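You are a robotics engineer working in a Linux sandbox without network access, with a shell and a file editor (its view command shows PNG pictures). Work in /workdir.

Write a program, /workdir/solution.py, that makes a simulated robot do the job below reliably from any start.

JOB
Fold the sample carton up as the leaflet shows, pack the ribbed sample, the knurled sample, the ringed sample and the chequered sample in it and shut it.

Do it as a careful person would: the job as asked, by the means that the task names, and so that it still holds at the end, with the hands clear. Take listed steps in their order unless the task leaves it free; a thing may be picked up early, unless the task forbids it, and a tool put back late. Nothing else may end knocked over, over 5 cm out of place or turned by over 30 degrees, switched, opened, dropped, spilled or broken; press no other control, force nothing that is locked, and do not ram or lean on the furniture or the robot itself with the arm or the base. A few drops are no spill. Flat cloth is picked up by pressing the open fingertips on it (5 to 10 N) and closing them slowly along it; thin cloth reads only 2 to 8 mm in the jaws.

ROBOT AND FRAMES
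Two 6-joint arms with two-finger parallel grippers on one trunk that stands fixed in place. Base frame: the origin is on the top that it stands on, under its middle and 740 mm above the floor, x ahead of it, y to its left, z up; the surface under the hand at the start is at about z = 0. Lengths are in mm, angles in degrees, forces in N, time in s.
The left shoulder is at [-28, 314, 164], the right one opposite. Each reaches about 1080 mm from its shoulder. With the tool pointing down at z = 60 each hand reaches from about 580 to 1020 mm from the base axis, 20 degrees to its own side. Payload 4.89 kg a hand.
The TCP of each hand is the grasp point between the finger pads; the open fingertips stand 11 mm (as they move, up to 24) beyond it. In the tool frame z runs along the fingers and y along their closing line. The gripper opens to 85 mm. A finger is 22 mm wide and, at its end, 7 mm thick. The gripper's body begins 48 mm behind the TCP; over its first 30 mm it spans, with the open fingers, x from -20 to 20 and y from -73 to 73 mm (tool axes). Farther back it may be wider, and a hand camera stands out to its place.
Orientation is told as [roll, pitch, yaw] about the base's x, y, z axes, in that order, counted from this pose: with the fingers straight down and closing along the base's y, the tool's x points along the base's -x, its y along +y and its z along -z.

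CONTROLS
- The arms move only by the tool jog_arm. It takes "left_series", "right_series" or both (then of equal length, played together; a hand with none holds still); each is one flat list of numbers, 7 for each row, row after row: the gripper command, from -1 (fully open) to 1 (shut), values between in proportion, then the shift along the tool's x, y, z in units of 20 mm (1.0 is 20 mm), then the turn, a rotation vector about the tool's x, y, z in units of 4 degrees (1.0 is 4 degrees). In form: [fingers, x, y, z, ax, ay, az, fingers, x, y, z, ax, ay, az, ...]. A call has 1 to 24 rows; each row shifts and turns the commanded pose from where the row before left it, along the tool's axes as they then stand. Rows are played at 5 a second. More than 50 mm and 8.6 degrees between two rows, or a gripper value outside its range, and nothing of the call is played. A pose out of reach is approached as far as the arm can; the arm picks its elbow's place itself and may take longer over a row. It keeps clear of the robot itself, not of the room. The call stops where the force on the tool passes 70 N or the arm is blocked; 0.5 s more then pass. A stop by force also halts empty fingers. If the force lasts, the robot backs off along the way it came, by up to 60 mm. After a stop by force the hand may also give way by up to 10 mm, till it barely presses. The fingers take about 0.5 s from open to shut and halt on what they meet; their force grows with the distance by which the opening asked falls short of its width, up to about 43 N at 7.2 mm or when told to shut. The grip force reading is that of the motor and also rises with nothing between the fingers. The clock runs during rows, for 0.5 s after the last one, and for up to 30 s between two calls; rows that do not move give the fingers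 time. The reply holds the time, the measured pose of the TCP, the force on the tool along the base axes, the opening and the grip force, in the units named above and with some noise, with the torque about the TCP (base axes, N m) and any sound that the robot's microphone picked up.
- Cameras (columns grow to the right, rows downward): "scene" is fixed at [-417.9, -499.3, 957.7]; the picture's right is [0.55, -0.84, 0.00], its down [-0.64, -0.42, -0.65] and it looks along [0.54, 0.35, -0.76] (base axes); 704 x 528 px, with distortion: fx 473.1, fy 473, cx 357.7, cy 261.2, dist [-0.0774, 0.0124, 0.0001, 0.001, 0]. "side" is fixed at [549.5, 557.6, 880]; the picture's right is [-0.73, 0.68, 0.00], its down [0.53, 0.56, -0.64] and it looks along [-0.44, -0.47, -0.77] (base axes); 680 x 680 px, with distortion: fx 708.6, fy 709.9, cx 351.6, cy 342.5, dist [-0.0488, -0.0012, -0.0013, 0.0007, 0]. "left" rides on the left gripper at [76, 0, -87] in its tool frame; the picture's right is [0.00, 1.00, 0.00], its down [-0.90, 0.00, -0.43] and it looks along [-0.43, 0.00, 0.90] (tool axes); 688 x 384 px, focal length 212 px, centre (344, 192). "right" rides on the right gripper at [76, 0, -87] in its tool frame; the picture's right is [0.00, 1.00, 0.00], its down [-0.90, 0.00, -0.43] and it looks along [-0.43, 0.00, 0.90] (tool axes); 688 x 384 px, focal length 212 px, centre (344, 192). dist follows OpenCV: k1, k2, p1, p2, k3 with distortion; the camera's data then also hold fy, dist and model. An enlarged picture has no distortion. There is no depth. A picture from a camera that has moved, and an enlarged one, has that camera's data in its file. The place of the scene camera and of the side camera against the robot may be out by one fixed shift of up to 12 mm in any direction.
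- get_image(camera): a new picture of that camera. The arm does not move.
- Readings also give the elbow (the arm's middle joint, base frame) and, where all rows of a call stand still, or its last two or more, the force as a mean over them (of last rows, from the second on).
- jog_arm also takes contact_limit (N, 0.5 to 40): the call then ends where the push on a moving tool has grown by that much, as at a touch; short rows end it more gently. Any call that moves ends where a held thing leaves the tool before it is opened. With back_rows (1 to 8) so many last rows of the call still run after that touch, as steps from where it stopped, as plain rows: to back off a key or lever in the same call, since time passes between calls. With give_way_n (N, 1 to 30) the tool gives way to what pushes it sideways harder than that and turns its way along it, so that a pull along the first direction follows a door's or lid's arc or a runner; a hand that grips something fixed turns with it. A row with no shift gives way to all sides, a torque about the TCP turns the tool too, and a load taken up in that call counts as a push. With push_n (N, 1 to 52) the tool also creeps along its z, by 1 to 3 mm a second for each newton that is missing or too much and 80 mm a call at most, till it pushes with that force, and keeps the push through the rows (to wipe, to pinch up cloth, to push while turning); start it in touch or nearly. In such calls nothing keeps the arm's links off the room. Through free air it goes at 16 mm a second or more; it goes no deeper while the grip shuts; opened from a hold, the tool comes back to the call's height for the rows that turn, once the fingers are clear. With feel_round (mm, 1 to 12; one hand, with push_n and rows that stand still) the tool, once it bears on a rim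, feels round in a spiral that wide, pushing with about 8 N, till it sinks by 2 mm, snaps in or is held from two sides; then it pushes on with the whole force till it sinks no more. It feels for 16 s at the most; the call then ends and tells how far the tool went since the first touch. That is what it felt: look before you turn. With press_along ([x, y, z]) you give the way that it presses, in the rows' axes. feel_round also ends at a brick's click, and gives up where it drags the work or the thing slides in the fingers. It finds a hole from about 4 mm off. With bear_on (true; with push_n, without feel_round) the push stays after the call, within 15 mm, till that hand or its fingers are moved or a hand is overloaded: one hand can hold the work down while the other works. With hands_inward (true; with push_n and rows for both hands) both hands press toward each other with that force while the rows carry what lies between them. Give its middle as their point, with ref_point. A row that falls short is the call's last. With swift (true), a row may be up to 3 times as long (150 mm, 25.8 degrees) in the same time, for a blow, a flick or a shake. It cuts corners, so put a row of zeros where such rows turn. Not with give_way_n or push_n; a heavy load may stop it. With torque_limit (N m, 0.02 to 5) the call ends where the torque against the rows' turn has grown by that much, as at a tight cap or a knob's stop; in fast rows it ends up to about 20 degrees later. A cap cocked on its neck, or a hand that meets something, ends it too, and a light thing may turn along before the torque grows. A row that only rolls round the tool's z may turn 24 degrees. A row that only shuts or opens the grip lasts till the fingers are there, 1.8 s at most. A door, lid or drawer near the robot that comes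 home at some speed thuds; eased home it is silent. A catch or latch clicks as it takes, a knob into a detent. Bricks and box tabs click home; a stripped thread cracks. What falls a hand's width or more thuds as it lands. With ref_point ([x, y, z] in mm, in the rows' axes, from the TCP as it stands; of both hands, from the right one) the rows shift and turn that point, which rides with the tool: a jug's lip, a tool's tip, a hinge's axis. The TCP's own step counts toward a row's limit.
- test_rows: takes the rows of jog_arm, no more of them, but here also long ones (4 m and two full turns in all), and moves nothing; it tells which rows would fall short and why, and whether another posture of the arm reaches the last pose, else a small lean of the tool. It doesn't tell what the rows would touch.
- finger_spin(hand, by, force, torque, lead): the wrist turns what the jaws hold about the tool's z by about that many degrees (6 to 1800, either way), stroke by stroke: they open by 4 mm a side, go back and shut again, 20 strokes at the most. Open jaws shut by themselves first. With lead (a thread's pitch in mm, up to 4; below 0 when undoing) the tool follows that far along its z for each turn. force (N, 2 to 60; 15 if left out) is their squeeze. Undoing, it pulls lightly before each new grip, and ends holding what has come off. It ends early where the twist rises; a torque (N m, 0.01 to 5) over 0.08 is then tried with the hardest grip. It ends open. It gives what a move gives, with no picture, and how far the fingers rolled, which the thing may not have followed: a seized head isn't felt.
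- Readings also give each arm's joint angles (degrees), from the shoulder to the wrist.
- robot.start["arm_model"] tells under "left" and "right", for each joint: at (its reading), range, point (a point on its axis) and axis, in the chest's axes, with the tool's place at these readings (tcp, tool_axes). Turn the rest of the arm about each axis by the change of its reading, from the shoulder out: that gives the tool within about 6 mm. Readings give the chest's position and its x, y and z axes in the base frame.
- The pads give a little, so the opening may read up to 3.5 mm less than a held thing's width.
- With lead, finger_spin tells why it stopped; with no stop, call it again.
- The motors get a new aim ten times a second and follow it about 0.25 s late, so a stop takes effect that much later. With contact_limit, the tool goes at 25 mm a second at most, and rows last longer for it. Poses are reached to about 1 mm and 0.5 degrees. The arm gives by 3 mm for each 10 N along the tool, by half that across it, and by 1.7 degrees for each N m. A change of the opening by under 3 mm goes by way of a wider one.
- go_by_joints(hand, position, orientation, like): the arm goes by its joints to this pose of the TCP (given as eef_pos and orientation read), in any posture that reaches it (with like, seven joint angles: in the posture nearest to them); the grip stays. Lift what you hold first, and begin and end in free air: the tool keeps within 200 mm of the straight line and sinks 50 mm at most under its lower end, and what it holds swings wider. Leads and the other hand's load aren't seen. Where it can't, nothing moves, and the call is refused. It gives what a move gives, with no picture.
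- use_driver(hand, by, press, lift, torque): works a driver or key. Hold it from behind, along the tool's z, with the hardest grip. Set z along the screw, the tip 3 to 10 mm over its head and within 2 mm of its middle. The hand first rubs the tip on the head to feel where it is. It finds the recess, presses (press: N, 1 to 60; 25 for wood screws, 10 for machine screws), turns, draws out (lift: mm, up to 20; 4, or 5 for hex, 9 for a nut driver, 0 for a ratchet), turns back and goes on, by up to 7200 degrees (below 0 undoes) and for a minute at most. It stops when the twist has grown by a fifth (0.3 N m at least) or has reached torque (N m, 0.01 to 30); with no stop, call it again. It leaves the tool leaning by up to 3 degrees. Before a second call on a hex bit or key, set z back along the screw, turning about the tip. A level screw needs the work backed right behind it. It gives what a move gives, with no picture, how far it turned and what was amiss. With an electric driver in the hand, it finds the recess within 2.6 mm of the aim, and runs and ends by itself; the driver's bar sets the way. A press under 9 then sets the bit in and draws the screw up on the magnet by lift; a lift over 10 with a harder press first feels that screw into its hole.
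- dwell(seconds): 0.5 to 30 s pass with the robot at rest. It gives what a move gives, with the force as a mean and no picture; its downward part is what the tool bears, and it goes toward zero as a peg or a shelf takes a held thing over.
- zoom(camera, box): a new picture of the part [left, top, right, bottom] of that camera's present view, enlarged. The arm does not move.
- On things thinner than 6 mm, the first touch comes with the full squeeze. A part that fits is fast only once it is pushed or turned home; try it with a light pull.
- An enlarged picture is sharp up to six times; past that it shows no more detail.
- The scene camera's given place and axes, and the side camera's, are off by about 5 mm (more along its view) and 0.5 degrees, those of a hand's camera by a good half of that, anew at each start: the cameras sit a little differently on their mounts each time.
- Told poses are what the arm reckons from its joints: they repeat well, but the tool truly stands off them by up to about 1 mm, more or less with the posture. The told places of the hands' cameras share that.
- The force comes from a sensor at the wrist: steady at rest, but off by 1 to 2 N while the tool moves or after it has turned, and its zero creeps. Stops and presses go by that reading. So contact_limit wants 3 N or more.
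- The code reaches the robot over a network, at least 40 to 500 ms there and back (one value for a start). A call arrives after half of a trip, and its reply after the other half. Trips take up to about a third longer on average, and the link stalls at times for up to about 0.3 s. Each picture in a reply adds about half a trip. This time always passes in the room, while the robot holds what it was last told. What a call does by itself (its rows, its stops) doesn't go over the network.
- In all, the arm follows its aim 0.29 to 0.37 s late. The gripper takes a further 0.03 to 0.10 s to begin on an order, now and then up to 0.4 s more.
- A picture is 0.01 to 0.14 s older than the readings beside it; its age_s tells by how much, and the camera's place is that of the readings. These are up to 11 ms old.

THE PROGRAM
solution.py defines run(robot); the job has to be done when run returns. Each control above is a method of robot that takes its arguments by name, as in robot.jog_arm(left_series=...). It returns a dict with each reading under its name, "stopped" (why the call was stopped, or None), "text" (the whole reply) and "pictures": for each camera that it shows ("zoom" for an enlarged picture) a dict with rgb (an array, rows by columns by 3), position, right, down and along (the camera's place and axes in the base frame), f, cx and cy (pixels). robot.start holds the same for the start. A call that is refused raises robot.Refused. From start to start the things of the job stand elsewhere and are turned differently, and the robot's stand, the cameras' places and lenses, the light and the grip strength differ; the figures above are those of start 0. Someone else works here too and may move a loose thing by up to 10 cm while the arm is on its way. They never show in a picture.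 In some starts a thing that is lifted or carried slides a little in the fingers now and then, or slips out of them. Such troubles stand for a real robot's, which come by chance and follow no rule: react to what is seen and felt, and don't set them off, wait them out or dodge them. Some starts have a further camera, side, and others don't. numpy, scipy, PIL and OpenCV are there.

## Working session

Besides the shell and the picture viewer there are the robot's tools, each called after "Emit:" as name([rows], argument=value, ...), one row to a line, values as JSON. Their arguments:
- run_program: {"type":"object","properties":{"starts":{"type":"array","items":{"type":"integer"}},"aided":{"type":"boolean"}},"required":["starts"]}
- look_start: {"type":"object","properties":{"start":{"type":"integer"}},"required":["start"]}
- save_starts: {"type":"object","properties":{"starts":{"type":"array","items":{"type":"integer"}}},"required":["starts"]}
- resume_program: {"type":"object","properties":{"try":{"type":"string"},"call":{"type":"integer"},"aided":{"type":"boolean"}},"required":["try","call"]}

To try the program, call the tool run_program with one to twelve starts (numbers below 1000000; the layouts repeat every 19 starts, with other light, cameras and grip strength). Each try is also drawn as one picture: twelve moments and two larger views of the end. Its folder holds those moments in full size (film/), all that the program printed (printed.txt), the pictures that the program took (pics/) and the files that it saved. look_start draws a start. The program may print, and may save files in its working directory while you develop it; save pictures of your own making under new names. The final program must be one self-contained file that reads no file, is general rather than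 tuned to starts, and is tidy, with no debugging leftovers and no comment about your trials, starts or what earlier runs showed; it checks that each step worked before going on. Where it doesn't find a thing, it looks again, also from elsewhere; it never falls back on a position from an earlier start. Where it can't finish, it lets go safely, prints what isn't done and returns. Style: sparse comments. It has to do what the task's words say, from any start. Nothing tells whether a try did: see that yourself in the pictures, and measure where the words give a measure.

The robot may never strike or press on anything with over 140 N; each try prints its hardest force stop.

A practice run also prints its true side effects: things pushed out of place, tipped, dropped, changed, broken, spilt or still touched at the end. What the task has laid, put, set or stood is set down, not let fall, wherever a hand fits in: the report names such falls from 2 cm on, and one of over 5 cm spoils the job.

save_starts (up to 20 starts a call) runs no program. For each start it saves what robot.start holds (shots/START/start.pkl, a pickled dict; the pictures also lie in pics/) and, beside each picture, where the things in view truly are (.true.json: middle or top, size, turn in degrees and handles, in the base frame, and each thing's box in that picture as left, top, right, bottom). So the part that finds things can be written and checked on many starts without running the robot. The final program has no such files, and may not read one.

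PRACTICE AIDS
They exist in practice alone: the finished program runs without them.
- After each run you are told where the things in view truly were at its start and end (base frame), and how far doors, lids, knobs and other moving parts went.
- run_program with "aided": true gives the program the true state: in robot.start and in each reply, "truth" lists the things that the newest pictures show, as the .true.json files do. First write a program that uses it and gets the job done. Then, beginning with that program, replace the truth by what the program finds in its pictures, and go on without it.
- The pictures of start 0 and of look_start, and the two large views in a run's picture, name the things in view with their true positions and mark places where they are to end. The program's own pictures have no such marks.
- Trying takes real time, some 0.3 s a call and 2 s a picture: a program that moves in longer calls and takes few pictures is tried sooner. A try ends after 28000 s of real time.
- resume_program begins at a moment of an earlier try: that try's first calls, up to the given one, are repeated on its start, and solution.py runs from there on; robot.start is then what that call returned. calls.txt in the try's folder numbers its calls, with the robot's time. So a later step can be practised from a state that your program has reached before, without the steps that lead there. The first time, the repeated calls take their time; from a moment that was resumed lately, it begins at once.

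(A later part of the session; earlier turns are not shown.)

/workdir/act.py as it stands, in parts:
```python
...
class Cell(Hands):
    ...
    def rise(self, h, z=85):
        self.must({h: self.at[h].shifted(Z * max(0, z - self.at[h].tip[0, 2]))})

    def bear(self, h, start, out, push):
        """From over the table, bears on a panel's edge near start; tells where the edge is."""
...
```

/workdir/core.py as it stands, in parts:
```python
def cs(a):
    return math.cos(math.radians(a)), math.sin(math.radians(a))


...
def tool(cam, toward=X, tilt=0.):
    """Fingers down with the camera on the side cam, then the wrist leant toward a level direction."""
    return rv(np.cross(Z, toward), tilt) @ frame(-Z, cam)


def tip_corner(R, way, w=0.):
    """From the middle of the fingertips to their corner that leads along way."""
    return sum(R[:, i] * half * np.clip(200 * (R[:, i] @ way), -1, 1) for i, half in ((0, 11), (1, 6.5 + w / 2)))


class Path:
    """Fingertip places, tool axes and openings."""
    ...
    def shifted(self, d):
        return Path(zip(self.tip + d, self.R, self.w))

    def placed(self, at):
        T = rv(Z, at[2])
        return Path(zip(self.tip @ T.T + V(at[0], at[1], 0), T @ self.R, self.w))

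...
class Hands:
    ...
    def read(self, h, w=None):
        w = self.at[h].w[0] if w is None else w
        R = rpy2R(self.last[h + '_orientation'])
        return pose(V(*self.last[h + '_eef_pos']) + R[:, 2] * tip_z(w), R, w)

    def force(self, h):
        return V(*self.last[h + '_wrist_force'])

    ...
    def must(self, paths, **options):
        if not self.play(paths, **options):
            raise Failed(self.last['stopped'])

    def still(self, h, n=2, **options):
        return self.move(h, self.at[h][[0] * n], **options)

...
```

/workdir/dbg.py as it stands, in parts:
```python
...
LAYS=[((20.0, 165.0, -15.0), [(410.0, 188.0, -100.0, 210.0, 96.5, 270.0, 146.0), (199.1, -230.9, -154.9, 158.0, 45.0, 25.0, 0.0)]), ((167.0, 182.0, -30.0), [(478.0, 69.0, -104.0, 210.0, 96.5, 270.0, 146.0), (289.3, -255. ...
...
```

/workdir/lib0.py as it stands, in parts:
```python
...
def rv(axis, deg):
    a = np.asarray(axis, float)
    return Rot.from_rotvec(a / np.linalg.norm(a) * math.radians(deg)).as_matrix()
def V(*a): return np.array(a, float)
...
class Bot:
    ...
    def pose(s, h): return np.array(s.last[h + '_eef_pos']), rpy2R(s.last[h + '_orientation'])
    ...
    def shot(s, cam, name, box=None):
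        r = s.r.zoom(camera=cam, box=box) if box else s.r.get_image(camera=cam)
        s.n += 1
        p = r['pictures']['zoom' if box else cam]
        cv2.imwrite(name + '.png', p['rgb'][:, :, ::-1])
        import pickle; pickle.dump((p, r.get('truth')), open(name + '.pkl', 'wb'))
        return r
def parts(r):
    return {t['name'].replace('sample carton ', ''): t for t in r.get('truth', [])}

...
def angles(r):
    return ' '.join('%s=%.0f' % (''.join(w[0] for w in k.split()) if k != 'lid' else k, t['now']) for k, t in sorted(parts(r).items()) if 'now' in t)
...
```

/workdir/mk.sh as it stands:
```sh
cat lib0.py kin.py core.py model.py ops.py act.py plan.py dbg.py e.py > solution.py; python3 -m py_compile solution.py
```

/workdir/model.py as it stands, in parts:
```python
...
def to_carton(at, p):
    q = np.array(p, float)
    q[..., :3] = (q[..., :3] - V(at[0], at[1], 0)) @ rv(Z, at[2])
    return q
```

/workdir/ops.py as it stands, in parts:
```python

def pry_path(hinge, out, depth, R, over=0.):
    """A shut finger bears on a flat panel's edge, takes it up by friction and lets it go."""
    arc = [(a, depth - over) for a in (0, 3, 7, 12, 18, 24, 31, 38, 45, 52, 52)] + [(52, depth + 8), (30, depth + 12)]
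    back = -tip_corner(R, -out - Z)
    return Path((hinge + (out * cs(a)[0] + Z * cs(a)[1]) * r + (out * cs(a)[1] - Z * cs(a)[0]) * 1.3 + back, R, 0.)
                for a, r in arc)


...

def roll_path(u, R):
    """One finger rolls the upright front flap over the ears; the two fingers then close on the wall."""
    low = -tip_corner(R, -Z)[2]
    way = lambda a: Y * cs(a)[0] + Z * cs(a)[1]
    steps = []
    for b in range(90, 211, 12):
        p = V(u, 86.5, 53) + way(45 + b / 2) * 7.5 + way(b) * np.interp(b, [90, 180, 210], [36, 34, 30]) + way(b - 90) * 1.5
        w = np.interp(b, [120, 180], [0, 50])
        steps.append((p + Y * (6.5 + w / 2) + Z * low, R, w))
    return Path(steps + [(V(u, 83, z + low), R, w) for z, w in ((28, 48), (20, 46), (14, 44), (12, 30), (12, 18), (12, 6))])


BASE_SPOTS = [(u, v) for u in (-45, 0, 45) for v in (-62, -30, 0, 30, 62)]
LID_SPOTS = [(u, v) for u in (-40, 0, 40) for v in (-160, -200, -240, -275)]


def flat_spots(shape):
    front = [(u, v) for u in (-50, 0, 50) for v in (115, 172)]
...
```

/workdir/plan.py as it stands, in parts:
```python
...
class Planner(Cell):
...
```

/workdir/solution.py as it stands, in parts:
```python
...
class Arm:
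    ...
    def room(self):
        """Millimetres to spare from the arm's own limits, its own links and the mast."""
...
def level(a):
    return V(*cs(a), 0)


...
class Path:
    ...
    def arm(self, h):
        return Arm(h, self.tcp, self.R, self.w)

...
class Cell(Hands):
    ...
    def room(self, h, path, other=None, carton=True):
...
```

Emit:
resume_program(try="026_start1", call=65, aided=true)

```text
start 1: the program ran to its end; ended at 229 s after 26 calls; force stops 0; side effects: parcel is still touched; picture: runs/027_start1/film.png
truly, at the start (base frame, mm): sample carton middle [167.0, 182.0, 2.0], turned 150.0 degrees; ribbed sample middle [179.0, -278.0, 16.0], turned -75.0 degrees; sample carton inside top [166.0, 180.0, 3.0], turned 150.0 degrees; knurled sample middle [254.0, -263.0, 16.0], turned -80.0 degrees; ringed sample middle [328.0, -247.0, 16.0], turned -76.0 degrees; chequered sample middle [402.0, -231.0, 16.0], turned -80.0 degrees; sample carton leaflet middle [478.0, 69.0, 133.0], turned -104.0 degrees; sample carton left front ear middle [316.0, 227.0, 2.0], turned to -0.0 degrees (shut 90.0, open 0.0); sample carton left side middle [260.0, 129.0, 2.0], turned to -0.0 degrees (shut 90.0, open 0.0)
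truly, at the end (base frame, mm): sample carton middle [207.0, 104.0, 1.0], turned 137.0 degrees; ribbed sample middle [179.0, -278.0, 16.0], turned -75.0 degrees; sample carton inside top [206.0, 102.0, 3.0], turned 137.0 degrees; knurled sample middle [254.0, -263.0, 16.0], turned -80.0 degrees; ringed sample middle [328.0, -247.0, 16.0], turned -76.0 degrees; chequered sample middle [402.0, -231.0, 16.0], turned -80.0 degrees; sample carton right back ear middle [105.0, 81.0, 32.0], turned to 83.5 degrees (shut 90.0, open 0.0); sample carton left front ear middle [308.0, 126.0, 33.0], turned to 84.8 degrees (shut 90.0, open 0.0); sample carton back wall middle [130.0, 22.0, 2.0], turned to 0.3 degrees (shut 90.0, open 0.0); sample carton left back ear middle [191.0, 0.0, 32.0], turned to 83.1 degrees (shut 90.0, open 0.0); sample carton right side middle [144.0, 163.0, 27.0], turned to 78.1 degrees (shut 90.0, open 0.0); sample carton left side middle [270.0, 44.0, 27.0], turned to 77.7 degrees (shut 90.0, open 0.0); sample carton front wall middle [284.0, 185.0, 2.0], turned to 0.4 degrees (shut 90.0, open 0.0); sample carton right front ear middle [224.0, 206.0, 33.0], turned to 84.8 degrees (shut 90.0, open 0.0); sample carton wall top middle [304.0, 206.0, 2.0], turned to -0.2 degrees (shut 90.0, open 0.0); sample carton inner wall middle [323.0, 227.0, 2.0], turned to -0.2 degrees (shut 90.0, open 0.0)
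truly, parts that move: sample carton left front ear turns from 90 (shut) to 0 (open) degrees: -0 at the start, -6.6 to 149 on the way, 84.8 at the end; sample carton left side turns from 90 (shut) to 0 (open) degrees: -0 at the start, -0 to 137.8 on the way, 77.7 at the end; sample carton left back ear turns from 90 (shut) to 0 (open) degrees: 0 at the start, -6.6 to 116 on the way, 83.1 at the end; sample carton front wall turns from 90 (shut) to 0 (open) degrees: -0 at the start, -0.2 to 0.4 on the way, 0.4 at the end; sample carton back wall turns from 90 (shut) to 0 (open) degrees: -0 at the start, -1.7 to 0.3 on the way, 0.3 at the end; sample carton wall top turns from 90 (shut) to 0 (open) degrees: -0 at the start, -0.8 to -0 on the way, -0.2 at the end; sample carton inner wall turns from 90 (shut) to 0 (open) degrees: -0 at the start, -0.2 to 1.1 on the way, -0.2 at the end; sample carton left lid wing turns from 90 (shut) to 0 (open) degrees: 0 at the start, 0 to 0.7 on the way, 0.7 at the end
[[ -0.6 -29.3   4.3]] [[ 41.3 209.5   4.5]]
  bear dz 0.3 True felt 7.7 is [-0.1 -0.7  0.5]
24 t206 F [ 0.7  0.  -0.2] w 0.0 ([207.0, 103.0, 1.0], 137.0, 0) fw=0 iw=-0 lfe=84 ls=78 rfe=85 rs=78 wt=-0 
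52 t208 F [ 0.1  0.3 -0.1] w 0.0 ([207.0, 103.0, 1.0], 137.0, 0) fw=0 iw=-0 lfe=84 ls=78 rfe=85 rs=78 wt=-0 
rel t209 F [-0.2 -0.5  0.7] w 0.0 ([207.0, 103.0, 1.0], 137.0, 0) fw=0 iw=-0 lfe=84 ls=78 rfe=85 rs=78 wt=-0 
90 t213 F [0.  0.1 0. ] w 0.0 ([207.0, 103.0, 1.0], 137.0, 0) fw=0 iw=-0 lfe=84 ls=78 rfe=85 rs=78 wt=-0 
r0 t214 F [ 0.7 -0.1  0.1] w 0.0 ([207.0, 103.0, 1.0], 137.0, 0) fw=0 iw=-0 lfe=84 ls=78 rfe=85 rs=78 wt=-0 
r2 t216 F [ 0.  -0.1  0.4] w 6.0 ([207.0, 103.0, 1.0], 137.0, 0) fw=0 iw=-0 lfe=84 ls=78 rfe=85 rs=78 wt=-0 
r4 t217 F [-0.2 -0.2  0.4] w 24.8 ([207.0, 103.0, 1.0], 137.0, 0) fw=0 iw=-0 lfe=84 ls=78 rfe=85 rs=78 wt=-0 
r6 t218 F [-0.2  0.1  0.4] w 45.2 ([207.0, 103.0, 1.0], 137.0, 0) fw=0 iw=-0 lfe=84 ls=78 rfe=85 rs=78 wt=-0 
r8 t219 F [0.2 0.2 0.2] w 50.4 ([207.0, 103.0, 1.0], 137.0, 0) fw=0 iw=-0 lfe=84 ls=78 rfe=85 rs=78 wt=-0 
r10 t221 F [-0.2  0.2  0.3] w 48.9 ([207.0, 103.0, 1.0], 137.0, 0) fw=0 iw=-0 lfe=84 ls=78 rfe=85 rs=78 wt=-0 
r12 t223 F [-0.3  0.  -0.1] w 44.4 ([207.0, 103.0, 1.0], 137.0, 0) fw=0 iw=-0 lfe=84 ls=78 rfe=85 rs=78 wt=-0 
r14 t224 F [ 0.5 -0.2  0.1] w 18.3 ([207.0, 104.0, 1.0], 137.0, 0) fw=0 iw=-0 lfe=85 ls=78 rfe=85 rs=78 wt=-0 
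r16 t225 F [0.2 0.  0.1] w 6.9 ([207.0, 104.0, 1.0], 137.0, 0) fw=0 iw=-0 lfe=90 ls=78 rfe=85 rs=78 wt=-0 
end t226 F [0.4 0.3 0.1] w 6.9 ([207.0, 104.0, 1.0], 137.0, 0) fw=0 iw=-0 lfe=90 ls=78 rfe=85 rs=78 wt=-0 
_gripper_force: 34.4
right_joint angles: [67.8, 20.3, 0.0, 123.0, 150.4, 103.4, 109.8]
right_elbow: [109.2, -280.9, 562.9]
left joints allow a turn about the tool's z of: [160.0, -180.0]
chest position: [-0.2, -0.1, 164.0]
chest axes: [[1.0, 0.0, 0.0002], [0.0, 1.0, 0.0001], [-0.0002, -0.0001, 1.0]]
up t229 F [ 0.   0.2 -0.1] w 29.5 ([207.0, 104.0, 1.0], 137.0, 0) fw=0 iw=-0 lfe=85 ls=78 rfe=85 rs=78 wt=-0
```

```bash
cd /workdir && cat > e.py <<'E'
def run(robot):
    b=Planner(robot); b.blocks=LAYS[1][1]; b.place=V(207,102,-43); b.holder='right'; W='left'
    b.at[W]=b.read(W,0.); K='fw wt iw'; T=rv(Z,b.place[2])
    for u,cam,N in ((42,-X,9),(0,-X,9),(0,-X,16)):
        R=tool(cam); hinge=V(u,86.5,1.5)
        args=hinge,Y,109.2 if u else 106.2,R
        b.must({W:b.at[W].shifted(Z*30)}); b.must({W:pry_path(*args)[0].shifted(Y*8+Z*4).placed(b.place)}); b.at[W]=b.read(W)
        d,over=b.bear(W,pry_path(*args).placed(b.place)[0],T@Y,N)
        for z in (1,1,1,2,3):
            b.must({W:b.at[W].shifted(Z*z)[[0,0]]}); print('  ',to_carton(b.place,b.read(W).tip[0]),T.T@b.force(W),[t['now'] for k,t in parts(b.last).items() if k in('front wall','inner wall','wall top')])
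        b.must({W:b.at[W].shifted(T@Y*8)})
E
sh mk.sh
```

```text
(no output)
```

Emit:
resume_program(try="026_start1", call=65, aided=true)

```text
start 1: the program ran to its end; ended at 239 s after 40 calls; force stops 0; side effects: parcel is still touched; picture: runs/028_start1/film.png
truly, at the start (base frame, mm): sample carton middle [167.0, 182.0, 2.0], turned 150.0 degrees; ribbed sample middle [179.0, -278.0, 16.0], turned -75.0 degrees; sample carton inside top [166.0, 180.0, 3.0], turned 150.0 degrees; knurled sample middle [254.0, -263.0, 16.0], turned -80.0 degrees; ringed sample middle [328.0, -247.0, 16.0], turned -76.0 degrees; chequered sample middle [402.0, -231.0, 16.0], turned -80.0 degrees; sample carton leaflet middle [478.0, 69.0, 133.0], turned -104.0 degrees; sample carton left front ear middle [316.0, 227.0, 2.0], turned to -0.0 degrees (shut 90.0, open 0.0); sample carton left side middle [260.0, 129.0, 2.0], turned to -0.0 degrees (shut 90.0, open 0.0)
truly, at the end (base frame, mm): sample carton middle [207.0, 103.0, 1.0], turned 137.0 degrees; ribbed sample middle [179.0, -278.0, 16.0], turned -75.0 degrees; sample carton inside top [205.0, 102.0, 3.0], turned 137.0 degrees; knurled sample middle [254.0, -263.0, 16.0], turned -80.0 degrees; ringed sample middle [328.0, -247.0, 16.0], turned -76.0 degrees; sample carton inner wall middle [323.0, 227.0, 4.0], turned to 1.2 degrees (shut 90.0, open 0.0); sample carton wall top middle [304.0, 206.0, 2.0], turned to 1.2 degrees (shut 90.0, open 0.0); sample carton right back ear middle [104.0, 81.0, 32.0], turned to 83.5 degrees (shut 90.0, open 0.0); sample carton back wall middle [129.0, 22.0, 2.0], turned to 0.3 degrees (shut 90.0, open 0.0); sample carton left back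 ear middle [190.0, 0.0, 32.0], turned to 83.1 degrees (shut 90.0, open 0.0); sample carton right side middle [144.0, 163.0, 27.0], turned to 78.0 degrees (shut 90.0, open 0.0); sample carton front wall middle [284.0, 185.0, 2.0], turned to 0.5 degrees (shut 90.0, open 0.0); sample carton left side middle [270.0, 44.0, 27.0], turned to 77.8 degrees (shut 90.0, open 0.0); sample carton left front ear middle [308.0, 126.0, 33.0], turned to 84.2 degrees (shut 90.0, open 0.0); sample carton right front ear middle [223.0, 206.0, 33.0], turned to 84.8 degrees (shut 90.0, open 0.0); sample carton lid middle [56.0, -56.0, 2.0], turned to -0.4 degrees (shut 90.0, open 0.0)
truly, parts that move: sample carton left front ear turns from 90 (shut) to 0 (open) degrees: -0 at the start, -0 to 84.2 on the way, 84.2 at the end; sample carton left side turns from 90 (shut) to 0 (open) degrees: -0 at the start, -0 to 77.9 on the way, 77.8 at the end; sample carton inner wall turns from 90 (shut) to 0 (open) degrees: 0.1 at the start, 0.1 to 3.1 on the way, 1.2 at the end; sample carton right back ear turns from 90 (shut) to 0 (open) degrees: 83.5 at the start, 83.5 to 83.5 on the way, 83.5 at the end; sample carton back wall turns from 90 (shut) to 0 (open) degrees: 0.3 at the start, 0.3 to 0.3 on the way, 0.3 at the end; sample carton left back ear turns from 90 (shut) to 0 (open) degrees: 83.1 at the start, 83.1 to 83.1 on the way, 83.1 at the end; sample carton wall top turns from 90 (shut) to 0 (open) degrees: -0.2 at the start, -0.2 to 3.4 on the way, 1.2 at the end; sample carton right side turns from 90 (shut) to 0 (open) degrees: 78.1 at the start, 78 to 78.1 on the way, 78 at the end
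  bear dz 0.3 True felt 7.7 is [-0.1 -0.7  0.5]
   [ 42.5 201.7   2.4] [ 0.9  6.8 -0.3] [0.4, 0.5, 0.7]
   [ 42.5 201.6   2.9] [0.7 6.8 0.1] [0.6, 0.7, 0.8]
   [ 42.7 201.7   3.6] [ 1.1  6.6 -0.1] [0.7, 0.9, 1.0]
   [ 42.7 201.5   6. ] [ 1.3  7.1 -0.1] [1.5, 1.6, 1.6]
   [ 42.5 201.3   8.6] [1.5 6.3 0.5] [2.2, 2.4, 2.2]
  bear dz -0.7 True felt 8.3 is [ 3.9  3.8 -0.2]
   [  0.2 204.7   0.2] [0.1 5.3 0.7] [1.2, 1.2, 0.8]
   [  0.3 204.6   1.3] [-0.5  5.3  0. ] [1.2, 1.2, 1.5]
   [  0.2 204.4   2.3] [-1.   5.1 -0.1] [1.3, 1.4, 1.9]
   [  0.2 204.3   4.4] [-0.5  5.3 -0.2] [1.7, 2.0, 2.5]
   [  0.3 204.    7.5] [0.2 6.1 0.2] [2.4, 2.7, 3.5]
  bear dz -0.2 True felt 13.3 is [ 0.3 -0.2 -0.1]
   [  0.2 198.9   1.2] [ 0.4 15.1  0. ] [1.6, 1.7, 0.5]
   [  0.5 198.9   2.1] [-1.9 13.3 -0.1] [2.1, 2.1, 0.5]
   [  0.6 198.7   3.4] [-2.  12.3 -0.2] [2.9, 3.0, 0.5]
   [  0.5 198.3   5.4] [-2.  11.5  0.1] [3.0, 3.2, 1.3]
   [  0.7 198.    8.3] [ 0.5 10.   0.4] [3.1, 3.4, 2.7]
```

```bash
cd /workdir && python3 - <<'E'
s=open('ops.py').read()
a=s.index("def roll_path"); b=s.index("BASE_SPOTS = ")
s=s[:a]+'''def roll_path(u, R, over=0.):
    """A finger curls the front flap up and rolls it over the ears; the two fingers then close on the wall."""
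    low = -tip_corner(R, -Z)[2]
    edge = 47.2 if abs(u) < 12 else 50.2
    way = lambda a: Y * cs(a)[0] + Z * cs(a)[1]
    steps = []
    for b in (0, .7, 1.5, 3, 5, 8, 12, 17, 23, 30, 38, 46, 55, 63, 72, 81, 90, *range(98, 211, 8)):
        f = np.interp(b, [0, 30, 90, 138], [0, 10, 40, 90])
        r = np.interp(b, [0, 55, 90, 180, 210], [edge - over, edge - over, 36, 34, 30])
        p = V(u, 86.5, 1.5) + way(f) * 51.5 + way((f + b) / 2) * 7.5 + way(b) * r + way(b - 90) * 1.4
        w = np.interp(b, [138, 180], [0, 50])
        steps.append((p + Y * (6.5 + w / 2) + Z * low, R, w))
    return Path(steps + [(V(u, 83, z + low), R, w) for z, w in ((28, 48), (20, 46), (14, 44), (12, 30), (12, 18), (12, 6))])


'''+s[b:]
open('ops.py','w').write(s)
E
cat > e.py <<'E'
def run(robot):
    b=Planner(robot); b.blocks=LAYS[1][1]; b.place=V(207,102,-43); b.holder='right'; W='left'
    b.at[W]=b.read(W,0.); T=rv(Z,b.place[2])
    def sh(tag):
        A=dict(x.split('=') for x in angles(b.last).split()); t=b.last['text']
        print(tag,to_carton(b.place,b.read(W).tip[0])[1:],(T.T@b.force(W))[1:],b.last[W+'_grip_width'],[A.get(k) for k in 'fw wt iw ls rs lfe rfe'.split()],[l for l in t.split('\n') if 'click' in l or 'sound' in l])
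    u=0; R=tool(-X)
    b.must({W:b.at[W].shifted(Z*30)}); b.must({W:roll_path(u,R)[0].shifted(Y*8+Z*4).placed(b.place)}); b.at[W]=b.read(W)
    d,over=b.bear(W,roll_path(u,R).placed(b.place)[0],T@Y,14)
    P=roll_path(u,R,over).placed(b.place).shifted(d)
    cuts=[0,7,11,14,17,20,23,26,29,32,33,34,35,36,37,38]
    for i,j in zip(cuts,cuts[1:]):
        b.must({W:P[i:j]}); sh(j)
    b.still(W,3); sh('end')
    shot(robot,'side','s'); shot(robot,'right','r')
    b.must({W:pose(b.at[W].tip[0],b.at[W].R[0],30)[[0,0,0]]}); b.rise(W,90); sh('up'); shot(robot,'left','l')
E
sh mk.sh
```

```text
(no output)
```

Emit:
resume_program(try="026_start1", call=65, aided=true)

```text
start 1: the program ran to its end; ended at 230 s after 29 calls; force stops 0; side effects: parcel is still touched; picture: runs/029_start1/film.png
truly, at the start (base frame, mm): sample carton middle [167.0, 182.0, 2.0], turned 150.0 degrees; ribbed sample middle [179.0, -278.0, 16.0], turned -75.0 degrees; sample carton inside top [166.0, 180.0, 3.0], turned 150.0 degrees; knurled sample middle [254.0, -263.0, 16.0], turned -80.0 degrees; ringed sample middle [328.0, -247.0, 16.0], turned -76.0 degrees; chequered sample middle [402.0, -231.0, 16.0], turned -80.0 degrees; sample carton leaflet middle [478.0, 69.0, 133.0], turned -104.0 degrees; sample carton left front ear middle [316.0, 227.0, 2.0], turned to -0.0 degrees (shut 90.0, open 0.0); sample carton left side middle [260.0, 129.0, 2.0], turned to -0.0 degrees (shut 90.0, open 0.0)
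truly, at the end (base frame, mm): sample carton middle [207.0, 104.0, 1.0], turned 137.0 degrees; ribbed sample middle [179.0, -278.0, 16.0], turned -75.0 degrees; sample carton inside top [206.0, 102.0, 3.0], turned 137.0 degrees; knurled sample middle [254.0, -263.0, 16.0], turned -80.0 degrees; ringed sample middle [328.0, -247.0, 16.0], turned -76.0 degrees; chequered sample middle [402.0, -231.0, 16.0], turned -80.0 degrees; sample carton right back ear middle [105.0, 81.0, 32.0], turned to 83.5 degrees (shut 90.0, open 0.0); sample carton back wall middle [130.0, 22.0, 2.0], turned to 0.3 degrees (shut 90.0, open 0.0); sample carton left back ear middle [191.0, 0.0, 32.0], turned to 83.1 degrees (shut 90.0, open 0.0); sample carton right side middle [144.0, 163.0, 27.0], turned to 78.1 degrees (shut 90.0, open 0.0); sample carton left side middle [270.0, 44.0, 27.0], turned to 77.8 degrees (shut 90.0, open 0.0); sample carton right front ear middle [223.0, 206.0, 33.0], turned to 84.8 degrees (shut 90.0, open 0.0); sample carton left front ear middle [308.0, 126.0, 33.0], turned to 84.2 degrees (shut 90.0, open 0.0); sample carton front wall middle [284.0, 185.0, 2.0], turned to 0.1 degrees (shut 90.0, open 0.0); sample carton wall top middle [304.0, 206.0, 2.0], turned to 3.9 degrees (shut 90.0, open 0.0); sample carton inner wall middle [323.0, 227.0, 3.0], turned to -1.5 degrees (shut 90.0, open 0.0)
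truly, parts that move: sample carton left front ear turns from 90 (shut) to 0 (open) degrees: -0 at the start, -0 to 84.2 on the way, 84.2 at the end; sample carton left side turns from 90 (shut) to 0 (open) degrees: -0 at the start, -0 to 77.9 on the way, 77.8 at the end; sample carton inner wall turns from 90 (shut) to 0 (open) degrees: 0.1 at the start, -1.6 to 14.2 on the way, -1.5 at the end; sample carton right back ear turns from 90 (shut) to 0 (open) degrees: 83.5 at the start, 83.5 to 83.5 on the way, 83.5 at the end; sample carton back wall turns from 90 (shut) to 0 (open) degrees: 0.3 at the start, 0.3 to 0.3 on the way, 0.3 at the end; sample carton left back ear turns from 90 (shut) to 0 (open) degrees: 83.1 at the start, 83.1 to 83.1 on the way, 83.1 at the end; sample carton wall top turns from 90 (shut) to 0 (open) degrees: -0.2 at the start, -0.2 to 15.2 on the way, 3.9 at the end; sample carton right side turns from 90 (shut) to 0 (open) degrees: 78.1 at the start, 78.1 to 78.1 on the way, 78.1 at the end
  bear dz 0.1 True felt 11.7 is [-0.7 -0.4 -0.3]
7 [196.6  14.3] [10.3  0.9] 0.0 ['1', '7', '7', '78', '78', '84', '85'] []
11 [185.7  43.7] [7.9 2.4] 0.0 ['11', '15', '14', '78', '78', '84', '85'] []
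14 [163.   65.7] [0.3 0.1] 0.0 ['0', '4', '-2', '78', '78', '84', '85'] []
17 [135.3  76.7] [ 0.7 -0.3] 0.0 ['0', '4', '-2', '78', '78', '84', '85'] []
20 [99.4 88.3] [ 0.3 -0.5] 0.0 ['0', '4', '-2', '78', '78', '84', '85'] []
23 [62.7 82.9] [-0.   0.2] 0.0 ['0', '4', '-2', '78', '78', '84', '85'] []
26 [68.6 69.9] [-0.2  0.5] 28.8 ['0', '4', '-2', '78', '78', '84', '85'] []
29 [76.6 54.8] [-0.2  0.3] 50.4 ['0', '4', '-2', '78', '78', '84', '85'] []
32 [82.7 42.2] [-0.5  0.2] 50.4 ['0', '4', '-2', '78', '78', '84', '85'] []
33 [81.6 27.5] [-0.   0.5] 47.6 ['0', '4', '-2', '78', '78', '84', '85'] []
34 [81.7 18.9] [-0.6  0.3] 46.3 ['0', '4', '-2', '78', '78', '84', '85'] []
35 [81.8 13.6] [0.1 0.5] 44.0 ['0', '4', '-2', '78', '78', '84', '85'] []
36 [81.9 11.3] [0.2 0.6] 30.0 ['0', '4', '-2', '78', '78', '84', '85'] []
37 [81.6 11.4] [0.1 0.5] 18.1 ['0', '4', '-2', '78', '78', '84', '85'] []
38 [81.6 11.1] [-0.3  0.6] 6.4 ['0', '4', '-2', '78', '78', '84', '85'] []
end [81.7 11.1] [0.3 0.3] 6.4 ['0', '4', '-2', '78', '78', '84', '85'] []
up [80.5 89.3] [ 0.3 -0.7] 30.4 ['0', '4', '-2', '78', '78', '84', '85'] []
```

```bash
cd /workdir && python3 - <<'E'
s=open('ops.py').read()
a=s.index("def roll_path"); b=s.index("BASE_SPOTS = ")
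s=s[:a]+'''def roll_path(u, cam, turn, tilt, over=0.):
    """A finger curls the front flap up and rolls it over the ears; the two fingers then close on the wall."""
    edge = 47.2 if abs(u) < 12 else 50.2
    way = lambda a: Y * cs(a)[0] + Z * cs(a)[1]
    steps = []
    for b in (0, .7, 1.5, 3, 5, 8, 11, 15, 19, 24, 30, 36, 42, 49, 56, 64, 72, 80, *range(86, 211, 6)):
        R = tool(level(90 * cam + turn * np.interp(b, [80, 140], [0, 90])), X, tilt)
        f = np.interp(b, [0, 36, 90, 132], [0, 12, 48, 90])
        r = np.interp(b, [0, 90, 110, 180, 210], [edge - over, edge - over, 36, 34, 30])
        p = V(u, 86.5, 1.5) + way(f) * 51.5 + way((f + b) / 2) * 7.5 + way(b) * r + way(b - 90) * 1.4
        w = np.interp(b, [140, 180], [0, 50])
        sunk = np.interp(b, [11, 56, 90, 110], [0, 14, 14, 0])
        steps.append((p - Y * tip_corner(R, -Y, w)[1] - Z * (tip_corner(R, -Z)[2] + sunk), R, w))
    low = -tip_corner(R, -Z)[2]
    return Path(steps + [(V(u, 83, z + low), R, w) for z, w in ((28, 48), (20, 46), (14, 44), (12, 30), (12, 18), (12, 6))])


'''+s[b:]
open('ops.py','w').write(s)
s=open('e.py').read()
s=s.replace("u=0; R=tool(-X)","u=0; A=(0,1,1,0)").replace("roll_path(u,R","roll_path(*A")
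s=s.replace("cuts=[0,7,11,14,17,20,23,26,29,32,33,34,35,36,37,38]","cuts=[0,8,11,13,15,17,20,23,26,29,32,35,39,40,41,42,43,44,45]")
s=s.replace("b.must({W:b.at[W].shifted(Z*30)}); b.must({W:roll_path(*A)[0].shifted(Y*8+Z*4).placed(b.place)})","b.must({W:b.at[W].shifted(Z*30)}); g=roll_path(*A)[0].shifted(Y*8+Z*4).placed(b.place); b.must({W:g.shifted(Z*30)+g})")
open('e.py','w').write(s)
E
sh mk.sh; python3 -c "
import solution as S, numpy as np
P=S.roll_path(0,1,1,0); print(len(P)); A=P.placed((207,102,-43)).arm('left'); print(A.q[[0,-1]],A.room().min())"
```

```text
45
[[   6.8   -2.6  147.9  145.4   90.  -126.2]
 [  27.5   -5.6  147.7  142.    90.   -15.5]] 64.37167419037792
```

Emit:
resume_program(try="026_start1", call=65, aided=true)

```text
start 1: the program ran to its end; ended at 236 s after 30 calls; force stops 0; side effects: parcel is still touched; picture: runs/030_start1/film.png
truly, at the start (base frame, mm): sample carton middle [167.0, 182.0, 2.0], turned 150.0 degrees; ribbed sample middle [179.0, -278.0, 16.0], turned -75.0 degrees; sample carton inside top [166.0, 180.0, 3.0], turned 150.0 degrees; knurled sample middle [254.0, -263.0, 16.0], turned -80.0 degrees; ringed sample middle [328.0, -247.0, 16.0], turned -76.0 degrees; chequered sample middle [402.0, -231.0, 16.0], turned -80.0 degrees; sample carton leaflet middle [478.0, 69.0, 133.0], turned -104.0 degrees; sample carton left front ear middle [316.0, 227.0, 2.0], turned to -0.0 degrees (shut 90.0, open 0.0); sample carton left side middle [260.0, 129.0, 2.0], turned to -0.0 degrees (shut 90.0, open 0.0)
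truly, at the end (base frame, mm): sample carton middle [207.0, 104.0, 1.0], turned 137.0 degrees; ribbed sample middle [179.0, -278.0, 16.0], turned -75.0 degrees; sample carton inside top [206.0, 103.0, 3.0], turned 137.0 degrees; knurled sample middle [254.0, -263.0, 16.0], turned -80.0 degrees; ringed sample middle [328.0, -247.0, 16.0], turned -76.0 degrees; chequered sample middle [402.0, -231.0, 16.0], turned -80.0 degrees; sample carton right back ear middle [105.0, 81.0, 32.0], turned to 83.5 degrees (shut 90.0, open 0.0); sample carton back wall middle [130.0, 22.0, 2.0], turned to 0.3 degrees (shut 90.0, open 0.0); sample carton left back ear middle [191.0, 0.0, 32.0], turned to 83.1 degrees (shut 90.0, open 0.0); sample carton right side middle [144.0, 163.0, 27.0], turned to 78.1 degrees (shut 90.0, open 0.0); sample carton left side middle [270.0, 44.0, 27.0], turned to 77.8 degrees (shut 90.0, open 0.0); sample carton left front ear middle [309.0, 126.0, 33.0], turned to 84.2 degrees (shut 90.0, open 0.0); sample carton right front ear middle [224.0, 206.0, 33.0], turned to 84.8 degrees (shut 90.0, open 0.0); sample carton front wall middle [284.0, 185.0, 2.0], turned to 0.3 degrees (shut 90.0, open 0.0); sample carton wall top middle [304.0, 206.0, 3.0], turned to 11.8 degrees (shut 90.0, open 0.0); sample carton inner wall middle [323.0, 226.0, 9.0], turned to 1.6 degrees (shut 90.0, open 0.0)
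truly, parts that move: sample carton left front ear turns from 90 (shut) to 0 (open) degrees: -0 at the start, -0 to 84.2 on the way, 84.2 at the end; sample carton left side turns from 90 (shut) to 0 (open) degrees: -0 at the start, -0 to 77.9 on the way, 77.8 at the end; sample carton inner wall turns from 90 (shut) to 0 (open) degrees: 0.1 at the start, 0.1 to 16.9 on the way, 1.6 at the end; sample carton right back ear turns from 90 (shut) to 0 (open) degrees: 83.5 at the start, 83.5 to 83.5 on the way, 83.5 at the end; sample carton back wall turns from 90 (shut) to 0 (open) degrees: 0.3 at the start, 0.3 to 0.3 on the way, 0.3 at the end; sample carton left back ear turns from 90 (shut) to 0 (open) degrees: 83.1 at the start, 83.1 to 83.1 on the way, 83.1 at the end; sample carton wall top turns from 90 (shut) to 0 (open) degrees: -0.2 at the start, -0.2 to 27.1 on the way, 11.8 at the end; sample carton right side turns from 90 (shut) to 0 (open) degrees: 78.1 at the start, 78.1 to 78.1 on the way, 78.1 at the end
  bear dz 0.3 True felt 18.6 is [1.3 0.4 0.9]
8 [202.9  16.8] [10.   0.5] 0.0 ['4', '6', '5', '78', '78', '84', '85'] []
11 [198.1  29.2] [11.6  2.6] 0.0 ['3', '14', '13', '78', '78', '84', '85'] []
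13 [190.1  38.7] [8.1 2.8] 0.0 ['1', '27', '17', '78', '78', '84', '85'] []
15 [176.9  48.9] [ 0.1 -0.2] 0.0 ['0', '12', '2', '78', '78', '84', '85'] []
17 [160.   64.2] [ 0.3 -0.7] 0.0 ['0', '12', '2', '78', '78', '84', '85'] []
20 [136.6  78.1] [ 1.3 -0.4] 0.0 ['0', '12', '2', '78', '78', '84', '85'] []
23 [109.8  91.4] [ 2.4 -0.5] 0.0 ['0', '12', '2', '78', '78', '84', '85'] []
26 [78.8 89.4] [ 4.6 -0.3] 0.0 ['0', '12', '2', '78', '78', '84', '85'] []
29 [66.8 80.7] [ 5.5 -0.5] 8.0 ['0', '12', '2', '78', '78', '84', '85'] []
32 [73.1 70.4] [ 5.6 -1.2] 30.0 ['0', '12', '2', '78', '78', '84', '85'] []
35 [81.5 58.9] [ 5.3 -0.4] 50.4 ['0', '12', '2', '78', '78', '84', '85'] []
39 [85.8 45.2] [ 5.1 -0.6] 50.4 ['0', '12', '2', '78', '78', '84', '85'] []
40 [85.2 28.7] [ 6.  -0.7] 48.4 ['0', '12', '2', '78', '78', '84', '85'] []
41 [85.2 20.5] [ 5.4 -0.7] 46.3 ['0', '12', '2', '78', '78', '84', '85'] []
42 [85.  14.6] [ 5.3 -0.8] 44.0 ['0', '12', '2', '78', '78', '84', '85'] []
43 [84.9 12.2] [ 5.1 -0.7] 30.0 ['0', '12', '2', '78', '78', '84', '85'] []
44 [85.  12.3] [ 5.3 -0.7] 18.1 ['0', '12', '2', '78', '78', '84', '85'] []
45 [85. 12.] [ 5.6 -0.7] 6.4 ['0', '12', '2', '78', '78', '84', '85'] []
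end [85. 12.] [ 5.7 -1. ] 6.4 ['0', '12', '2', '78', '78', '84', '85'] []
up [85.2 89.6] [ 5.5 -1.4] 30.4 ['0', '12', '2', '78', '78', '84', '85'] []
```

```bash
cd /workdir
python3 - <<'E'
s=open('ops.py').read()
a=s.index("def roll_path"); b=s.index("BASE_SPOTS = ")
s=s[:a]+'''def roll_path(u, R):
    """A finger rolls the raised front flap over the ears; the two fingers then close on the wall."""
    edge = 47.2 if abs(u) < 12 else 50.2
    way = lambda a: Y * cs(a)[0] + Z * cs(a)[1]
    low = -tip_corner(R, -Z)[2]
    steps = [(V(u, 145.5 + edge + 16, 2 + low), R, 0.)]
    for b in (28, 36, 44, 52, 60, 70, 80, *range(90, 211, 8)):
        f = np.interp(b, [36, 60, 90, 138], [0, 12, 42, 90])
        r = np.interp(b, [90, 114, 180, 210], [edge, 34, 34, 30])
        p = V(u, 86.5, 1.5) + way(f) * 51.5 + way((f + b) / 2) * 7.5 + way(b) * r + way(b - 90) * 1.5
        w = np.interp(b, [146, 180], [0, 50])
        p += Y * (np.interp(b, [90, 130], [12.5, 6.5]) + w / 2) - Z * np.interp(b, [90, 114], [19, 0])
        steps.append((V(*p[:2], max(p[2], 2) + low), R, w))
    return Path(steps + [(V(u, 83, z + low), R, w) for z, w in ((28, 48), (20, 46), (14, 44), (12, 30), (12, 18), (12, 6))])


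'''+s[b:]
s=s.replace("def pry_path(hinge, out, depth, R, over=0.):","def pry_path(hinge, out, depth, R, over=0., top=52):")
s=s.replace("""    arc = [(a, depth - over) for a in (0, 3, 7, 12, 18, 24, 31, 38, 45, 52, 52)] + [(52, depth + 8), (30, depth + 12)]""",
"""    arc = [(a, depth - over) for a in (0, 1, 3, 7, 12, *range(17, top, 7), top, top)] + [(top, depth + 8), (30, depth + 16)]""")
open('ops.py','w').write(s)
s=open('e.py').read()
a=s.index("    u=0; A="); b=s.index("    for i,j in zip")
s=s[:a]+'''    u=0; R=tool(-X); A=V(u,141.7,1.5),Y,51,R
    b.must({W:b.at[W].shifted(Z*30)}); g=pry_path(*A)[0].shifted(Y*8+Z*4).placed(b.place); b.must({W:g.shifted(Z*30)+g}); b.at[W]=b.read(W)
    d,over=b.bear(W,pry_path(*A).placed(b.place)[0],T@Y,16)
    Q=pry_path(*A,over,73).placed(b.place).shifted(d)
    b.must({W:Q[:9]}); sh('pry'); b.must({W:Q[9:-2]}); sh('pry')
    P=Q[-2:]+roll_path(u,R).placed(b.place).shifted(d)
    cuts=[0,3,6,9,12,15,18,21,24,26,27,28,29,30,31,32]
'''+s[b:]
open('e.py','w').write(s)
E
sh mk.sh; python3 -c "
import solution as S, numpy as np
P=S.roll_path(0,S.tool(S.X)); print(len(P))"
```

```text
30
```

Emit:
resume_program(try="026_start1", call=65, aided=true)

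```text
start 1: the program ran to its end; ended at 236 s after 34 calls; force stops 0; side effects: parcel is still touched; picture: runs/031_start1/film.png
truly, at the start (base frame, mm): sample carton middle [167.0, 182.0, 2.0], turned 150.0 degrees; ribbed sample middle [179.0, -278.0, 16.0], turned -75.0 degrees; sample carton inside top [166.0, 180.0, 3.0], turned 150.0 degrees; knurled sample middle [254.0, -263.0, 16.0], turned -80.0 degrees; ringed sample middle [328.0, -247.0, 16.0], turned -76.0 degrees; chequered sample middle [402.0, -231.0, 16.0], turned -80.0 degrees; sample carton leaflet middle [478.0, 69.0, 133.0], turned -104.0 degrees; sample carton left front ear middle [316.0, 227.0, 2.0], turned to -0.0 degrees (shut 90.0, open 0.0); sample carton left side middle [260.0, 129.0, 2.0], turned to -0.0 degrees (shut 90.0, open 0.0)
truly, at the end (base frame, mm): sample carton middle [208.0, 105.0, 1.0], turned 137.0 degrees; ribbed sample middle [179.0, -278.0, 16.0], turned -75.0 degrees; sample carton inside top [207.0, 104.0, 3.0], turned 137.0 degrees; knurled sample middle [254.0, -263.0, 16.0], turned -80.0 degrees; ringed sample middle [328.0, -247.0, 16.0], turned -76.0 degrees; chequered sample middle [402.0, -231.0, 16.0], turned -80.0 degrees; sample carton inner wall middle [275.0, 176.0, 61.0], turned to 70.0 degrees (shut 90.0, open 0.0); sample carton right back ear middle [106.0, 83.0, 32.0], turned to 83.5 degrees (shut 90.0, open 0.0); sample carton wall top middle [290.0, 191.0, 45.0], turned to 28.4 degrees (shut 90.0, open 0.0); sample carton back wall middle [131.0, 23.0, 2.0], turned to 0.5 degrees (shut 90.0, open 0.0); sample carton left back ear middle [191.0, 2.0, 32.0], turned to 83.1 degrees (shut 90.0, open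 0.0); sample carton right side middle [145.0, 165.0, 27.0], turned to 78.1 degrees (shut 90.0, open 0.0); sample carton front wall middle [278.0, 179.0, 22.0], turned to 51.2 degrees (shut 90.0, open 0.0); sample carton left side middle [271.0, 45.0, 27.0], turned to 78.5 degrees (shut 90.0, open 0.0); sample carton left front ear middle [309.0, 127.0, 32.0], turned to 84.9 degrees (shut 90.0, open 0.0); sample carton right front ear middle [225.0, 207.0, 33.0], turned to 84.8 degrees (shut 90.0, open 0.0)
truly, parts that move: sample carton left front ear turns from 90 (shut) to 0 (open) degrees: -0 at the start, -0 to 90 on the way, 84.9 at the end; sample carton left side turns from 90 (shut) to 0 (open) degrees: -0 at the start, -0 to 87.7 on the way, 78.5 at the end; sample carton inner wall turns from 90 (shut) to 0 (open) degrees: 0.1 at the start, 0.1 to 123.1 on the way, 70 at the end; sample carton right back ear turns from 90 (shut) to 0 (open) degrees: 83.5 at the start, 83.5 to 83.5 on the way, 83.5 at the end; sample carton back wall turns from 90 (shut) to 0 (open) degrees: 0.3 at the start, 0.3 to 0.5 on the way, 0.5 at the end; sample carton left back ear turns from 90 (shut) to 0 (open) degrees: 83.1 at the start, 83.1 to 83.1 on the way, 83.1 at the end; sample carton wall top turns from 90 (shut) to 0 (open) degrees: -0.2 at the start, -0.2 to 58.8 on the way, 28.4 at the end; sample carton right side turns from 90 (shut) to 0 (open) degrees: 78.1 at the start, 77.6 to 87.7 on the way, 78.1 at the end
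  bear dz -0.0 True felt 15.0 is [-0.1 -1.5  0.8]
pry [188.2  31. ] [11.1  3.6] 0.0 ['-0', '16', '21', '78', '78', '84', '85'] []
pry [163.6  48.1] [5.7 8.2] 0.0 ['-0', '13', '61', '78', '78', '84', '85'] []
3 [207.2   1.2] [-0.4  0.1] 0.0 ['-0', '2', '27', '78', '78', '84', '85'] []
6 [190.6  20.3] [ 2.1 -0.1] 0.0 ['3', '7', '38', '78', '78', '84', '85'] []
9 [168.2  50.5] [ 1.5 -1.3] 0.0 ['14', '12', '50', '78', '78', '84', '85'] []
12 [127.1  77.8] [2.  0.1] 0.0 ['42', '13', '54', '78', '78', '84', '85'] []
15 [89.1 87.4] [1.7 0.3] 0.0 ['68', '12', '49', '78', '78', '84', '85'] []
18 [60.2 80.1] [0.5 2.5] 0.0 ['87', '11', '51', '77', '78', '89', '89'] []
21 [70.3 66.6] [-1.2  4. ] 36.0 ['88', '14', '70', '78', '78', '90', '89'] []
24 [76.  55.1] [-8.7 14. ] 51.9 ['89', '7', '90', '79', '79', '89', '89'] []
26 [78.3 47.7] [-16.6  15.4] 52.8 ['90', '9', '99', '80', '80', '89', '89'] []
27 [76.3 41.6] [-14.5  42. ] 51.7 ['90', '12', '103', '81', '81', '89', '89'] []
28 [73.7 34.6] [-24.5  46.2] 51.7 ['89', '17', '106', '82', '82', '89', '89'] []
29 [74.2 25.4] [-22.4  34.9] 49.6 ['89', '27', '109', '84', '84', '89', '89'] []
  slip-stop 1
  slip-stop 1
30 [80.3 14.2] [-4.4  5.1] 31.2 ['90', '40', '116', '86', '86', '90', '90'] []
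31 [81.6 12.1] [0.8 2.8] 19.2 ['90', '44', '121', '87', '87', '90', '90'] []
32 [85.9 11.7] [14.6  2. ] 9.9 ['91', '55', '123', '87', '87', '90', '90'] []
end [86.  11.6] [14.1  1.8] 9.2 ['90', '59', '121', '88', '88', '90', '90'] []
up [81.5 89.4] [ 0.  -0.6] 30.4 ['51', '28', '70', '78', '78', '85', '85'] []
```

```bash
cd /workdir
python3 - <<'E'
s=open('ops.py').read()
a=s.index("def roll_path"); b=s.index("BASE_SPOTS = ")
s=s[:a]+'''def roll_path(u, R):
    """A finger stands the raised front flap up, creases its top and rolls it in; the two fingers then close on it."""
    low = -tip_corner(R, -Z)[2]
    up = [(208, 2), (199, 5), (194, 12), (188, 22), (178, 34), (162, 43), (143, 48), (124, 58), (106, 64), (89, 66)]
    crease = [(83, 62), (81, 57), (81, 52), (81, 47), (81, 45), (81, 45), (81, 45), (80, 58), (70, 60)]
    down = [(72, 58, 25), (79, 53, 48), (80, 44, 50), (81, 36, 50), (82, 28, 48), (83, 20, 46), (83, 14, 44), (83, 12, 30), (83, 12, 18), (83, 12, 6)]
    return Path((V(u, v, z + low), R, w) for v, z, w in [(*p, 0) for p in up + crease] + down)


'''+s[b:]
open('ops.py','w').write(s)
s=open('e.py').read()
s=s.replace("cuts=[0,3,6,9,12,15,18,21,24,26,27,28,29,30,31,32]","cuts=[0,3,8,10,12,13,14,16,19,21,23,25,26,27,28,29,30,31]")
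s=s.replace("""    b.still(W,3); sh('end')""","""    b.still(W,3); sh('end')
    for z in (3,3): b.must({W:b.at[W].shifted(-Z*z)[[0,0]]}); sh('push')""")
open('e.py','w').write(s)
E
sh mk.sh
```

```text
(no output)
```

Emit:
resume_program(try="026_start1", call=65, aided=true)

```text
start 1: the program ran to its end; ended at 238 s after 36 calls; force stops 0; side effects: parcel is still touched; picture: runs/032_start1/film.png
truly, at the start (base frame, mm): sample carton middle [167.0, 182.0, 2.0], turned 150.0 degrees; ribbed sample middle [179.0, -278.0, 16.0], turned -75.0 degrees; sample carton inside top [166.0, 180.0, 3.0], turned 150.0 degrees; knurled sample middle [254.0, -263.0, 16.0], turned -80.0 degrees; ringed sample middle [328.0, -247.0, 16.0], turned -76.0 degrees; chequered sample middle [402.0, -231.0, 16.0], turned -80.0 degrees; sample carton leaflet middle [478.0, 69.0, 133.0], turned -104.0 degrees; sample carton left front ear middle [316.0, 227.0, 2.0], turned to -0.0 degrees (shut 90.0, open 0.0); sample carton left side middle [260.0, 129.0, 2.0], turned to -0.0 degrees (shut 90.0, open 0.0)
truly, at the end (base frame, mm): sample carton middle [208.0, 106.0, 1.0], turned 137.0 degrees; ribbed sample middle [179.0, -278.0, 16.0], turned -75.0 degrees; sample carton inside top [206.0, 105.0, 3.0], turned 137.0 degrees; knurled sample middle [254.0, -263.0, 16.0], turned -80.0 degrees; ringed sample middle [328.0, -247.0, 16.0], turned -76.0 degrees; chequered sample middle [402.0, -231.0, 16.0], turned -80.0 degrees; sample carton inner wall middle [273.0, 176.0, 59.0], turned to 72.2 degrees (shut 90.0, open 0.0); sample carton right back ear middle [105.0, 83.0, 32.0], turned to 83.4 degrees (shut 90.0, open 0.0); sample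 carton wall top middle [289.0, 192.0, 45.0], turned to 30.9 degrees (shut 90.0, open 0.0); sample carton back wall middle [131.0, 24.0, 2.0], turned to 0.5 degrees (shut 90.0, open 0.0); sample carton left back ear middle [191.0, 2.0, 32.0], turned to 83.0 degrees (shut 90.0, open 0.0); sample carton right side middle [144.0, 165.0, 27.0], turned to 78.1 degrees (shut 90.0, open 0.0); sample carton front wall middle [278.0, 181.0, 22.0], turned to 52.0 degrees (shut 90.0, open 0.0); sample carton left front ear middle [309.0, 129.0, 32.0], turned to 84.9 degrees (shut 90.0, open 0.0); sample carton left side middle [271.0, 47.0, 27.0], turned to 78.5 degrees (shut 90.0, open 0.0); sample carton right front ear middle [224.0, 208.0, 33.0], turned to 84.8 degrees (shut 90.0, open 0.0)
truly, parts that move: sample carton left front ear turns from 90 (shut) to 0 (open) degrees: -0 at the start, -0 to 90 on the way, 84.9 at the end; sample carton left side turns from 90 (shut) to 0 (open) degrees: -0 at the start, -0 to 87.8 on the way, 78.5 at the end; sample carton inner wall turns from 90 (shut) to 0 (open) degrees: 0.1 at the start, 0.1 to 124.3 on the way, 72.2 at the end; sample carton right back ear turns from 90 (shut) to 0 (open) degrees: 83.5 at the start, 83.4 to 83.5 on the way, 83.4 at the end; sample carton back wall turns from 90 (shut) to 0 (open) degrees: 0.3 at the start, 0.3 to 0.7 on the way, 0.5 at the end; sample carton left back ear turns from 90 (shut) to 0 (open) degrees: 83.1 at the start, 83 to 83.1 on the way, 83 at the end; sample carton wall top turns from 90 (shut) to 0 (open) degrees: -0.2 at the start, -0.2 to 59.1 on the way, 30.9 at the end; sample carton right side turns from 90 (shut) to 0 (open) degrees: 78.1 at the start, 77.9 to 87.8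 on the way, 78.1 at the end
  bear dz -0.0 True felt 15.0 is [-0.1 -1.5  0.8]
pry [188.2  30.9] [11.3  3.7] 0.0 ['-0', '16', '20', '78', '78', '84', '85'] []
pry [163.4  48.1] [6.4 8.4] 0.0 ['-0', '12', '62', '78', '78', '84', '85'] []
3 [206.7   1.5] [ 0.4 -0.5] 0.0 ['-0', '2', '28', '78', '78', '84', '85'] []
8 [160.6  42.4] [ 2.4 -0.5] 0.0 ['12', '14', '60', '78', '78', '84', '85'] []
10 [122.5  57.9] [3.7 1.2] 0.0 ['37', '16', '77', '78', '78', '84', '85'] []
12 [87.2 66.4] [2.  3.3] 0.0 ['70', '14', '74', '78', '78', '84', '85'] []
13 [80.8 62.5] [1.9 4.4] 0.0 ['74', '15', '81', '78', '78', '85', '85'] []
14 [79.1 61.4] [ 1.  14.3] 0.0 ['76', '14', '83', '78', '78', '87', '86'] []
16 [78.5 60.3] [-0.4 39.4] 0.0 ['76', '13', '86', '78', '78', '88', '87'] []
19 [79.  59.4] [-1.2 44.8] 0.0 ['76', '12', '90', '79', '79', '88', '87'] []
21 [68.4 60.1] [1.3 2.8] 0.0 ['87', '12', '82', '80', '79', '89', '89'] []
23 [74.4 56.3] [-8.3 10.6] 49.1 ['86', '9', '91', '79', '79', '89', '89'] []
25 [77.7 35.6] [-9.6  1.8] 53.2 ['89', '11', '114', '84', '84', '89', '89'] []
26 [78.6 28.3] [-5.4  2.3] 48.9 ['90', '16', '119', '84', '84', '90', '90'] []
27 [80.1 21.4] [-2.   6.7] 46.3 ['90', '25', '119', '85', '85', '90', '90'] []
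28 [80.  13.4] [-3.5  1.2] 44.8 ['90', '26', '121', '86', '86', '90', '90'] []
29 [79.8 11.2] [-3.8  2.1] 30.8 ['90', '29', '124', '86', '86', '90', '90'] []
30 [82.3 10.3] [ 3.3 -0.3] 20.0 ['90', '40', '124', '87', '87', '90', '90'] []
31 [86.2  9.8] [14.7 -0.4] 9.7 ['91', '55', '123', '87', '87', '90', '90'] []
end [86.1  9.8] [14.2 -0.4] 9.2 ['90', '58', '121', '88', '88', '90', '90'] []
push [86.1  9.8] [13.4  5. ] 9.2 ['90', '59', '121', '88', '88', '90', '90'] []
push [86.   9.8] [13.4 13.6] 9.2 ['90', '59', '120', '88', '88', '90', '90'] []
up [81.2 89.9] [ 0.  -0.3] 30.0 ['52', '31', '72', '79', '78', '85', '85'] []
```

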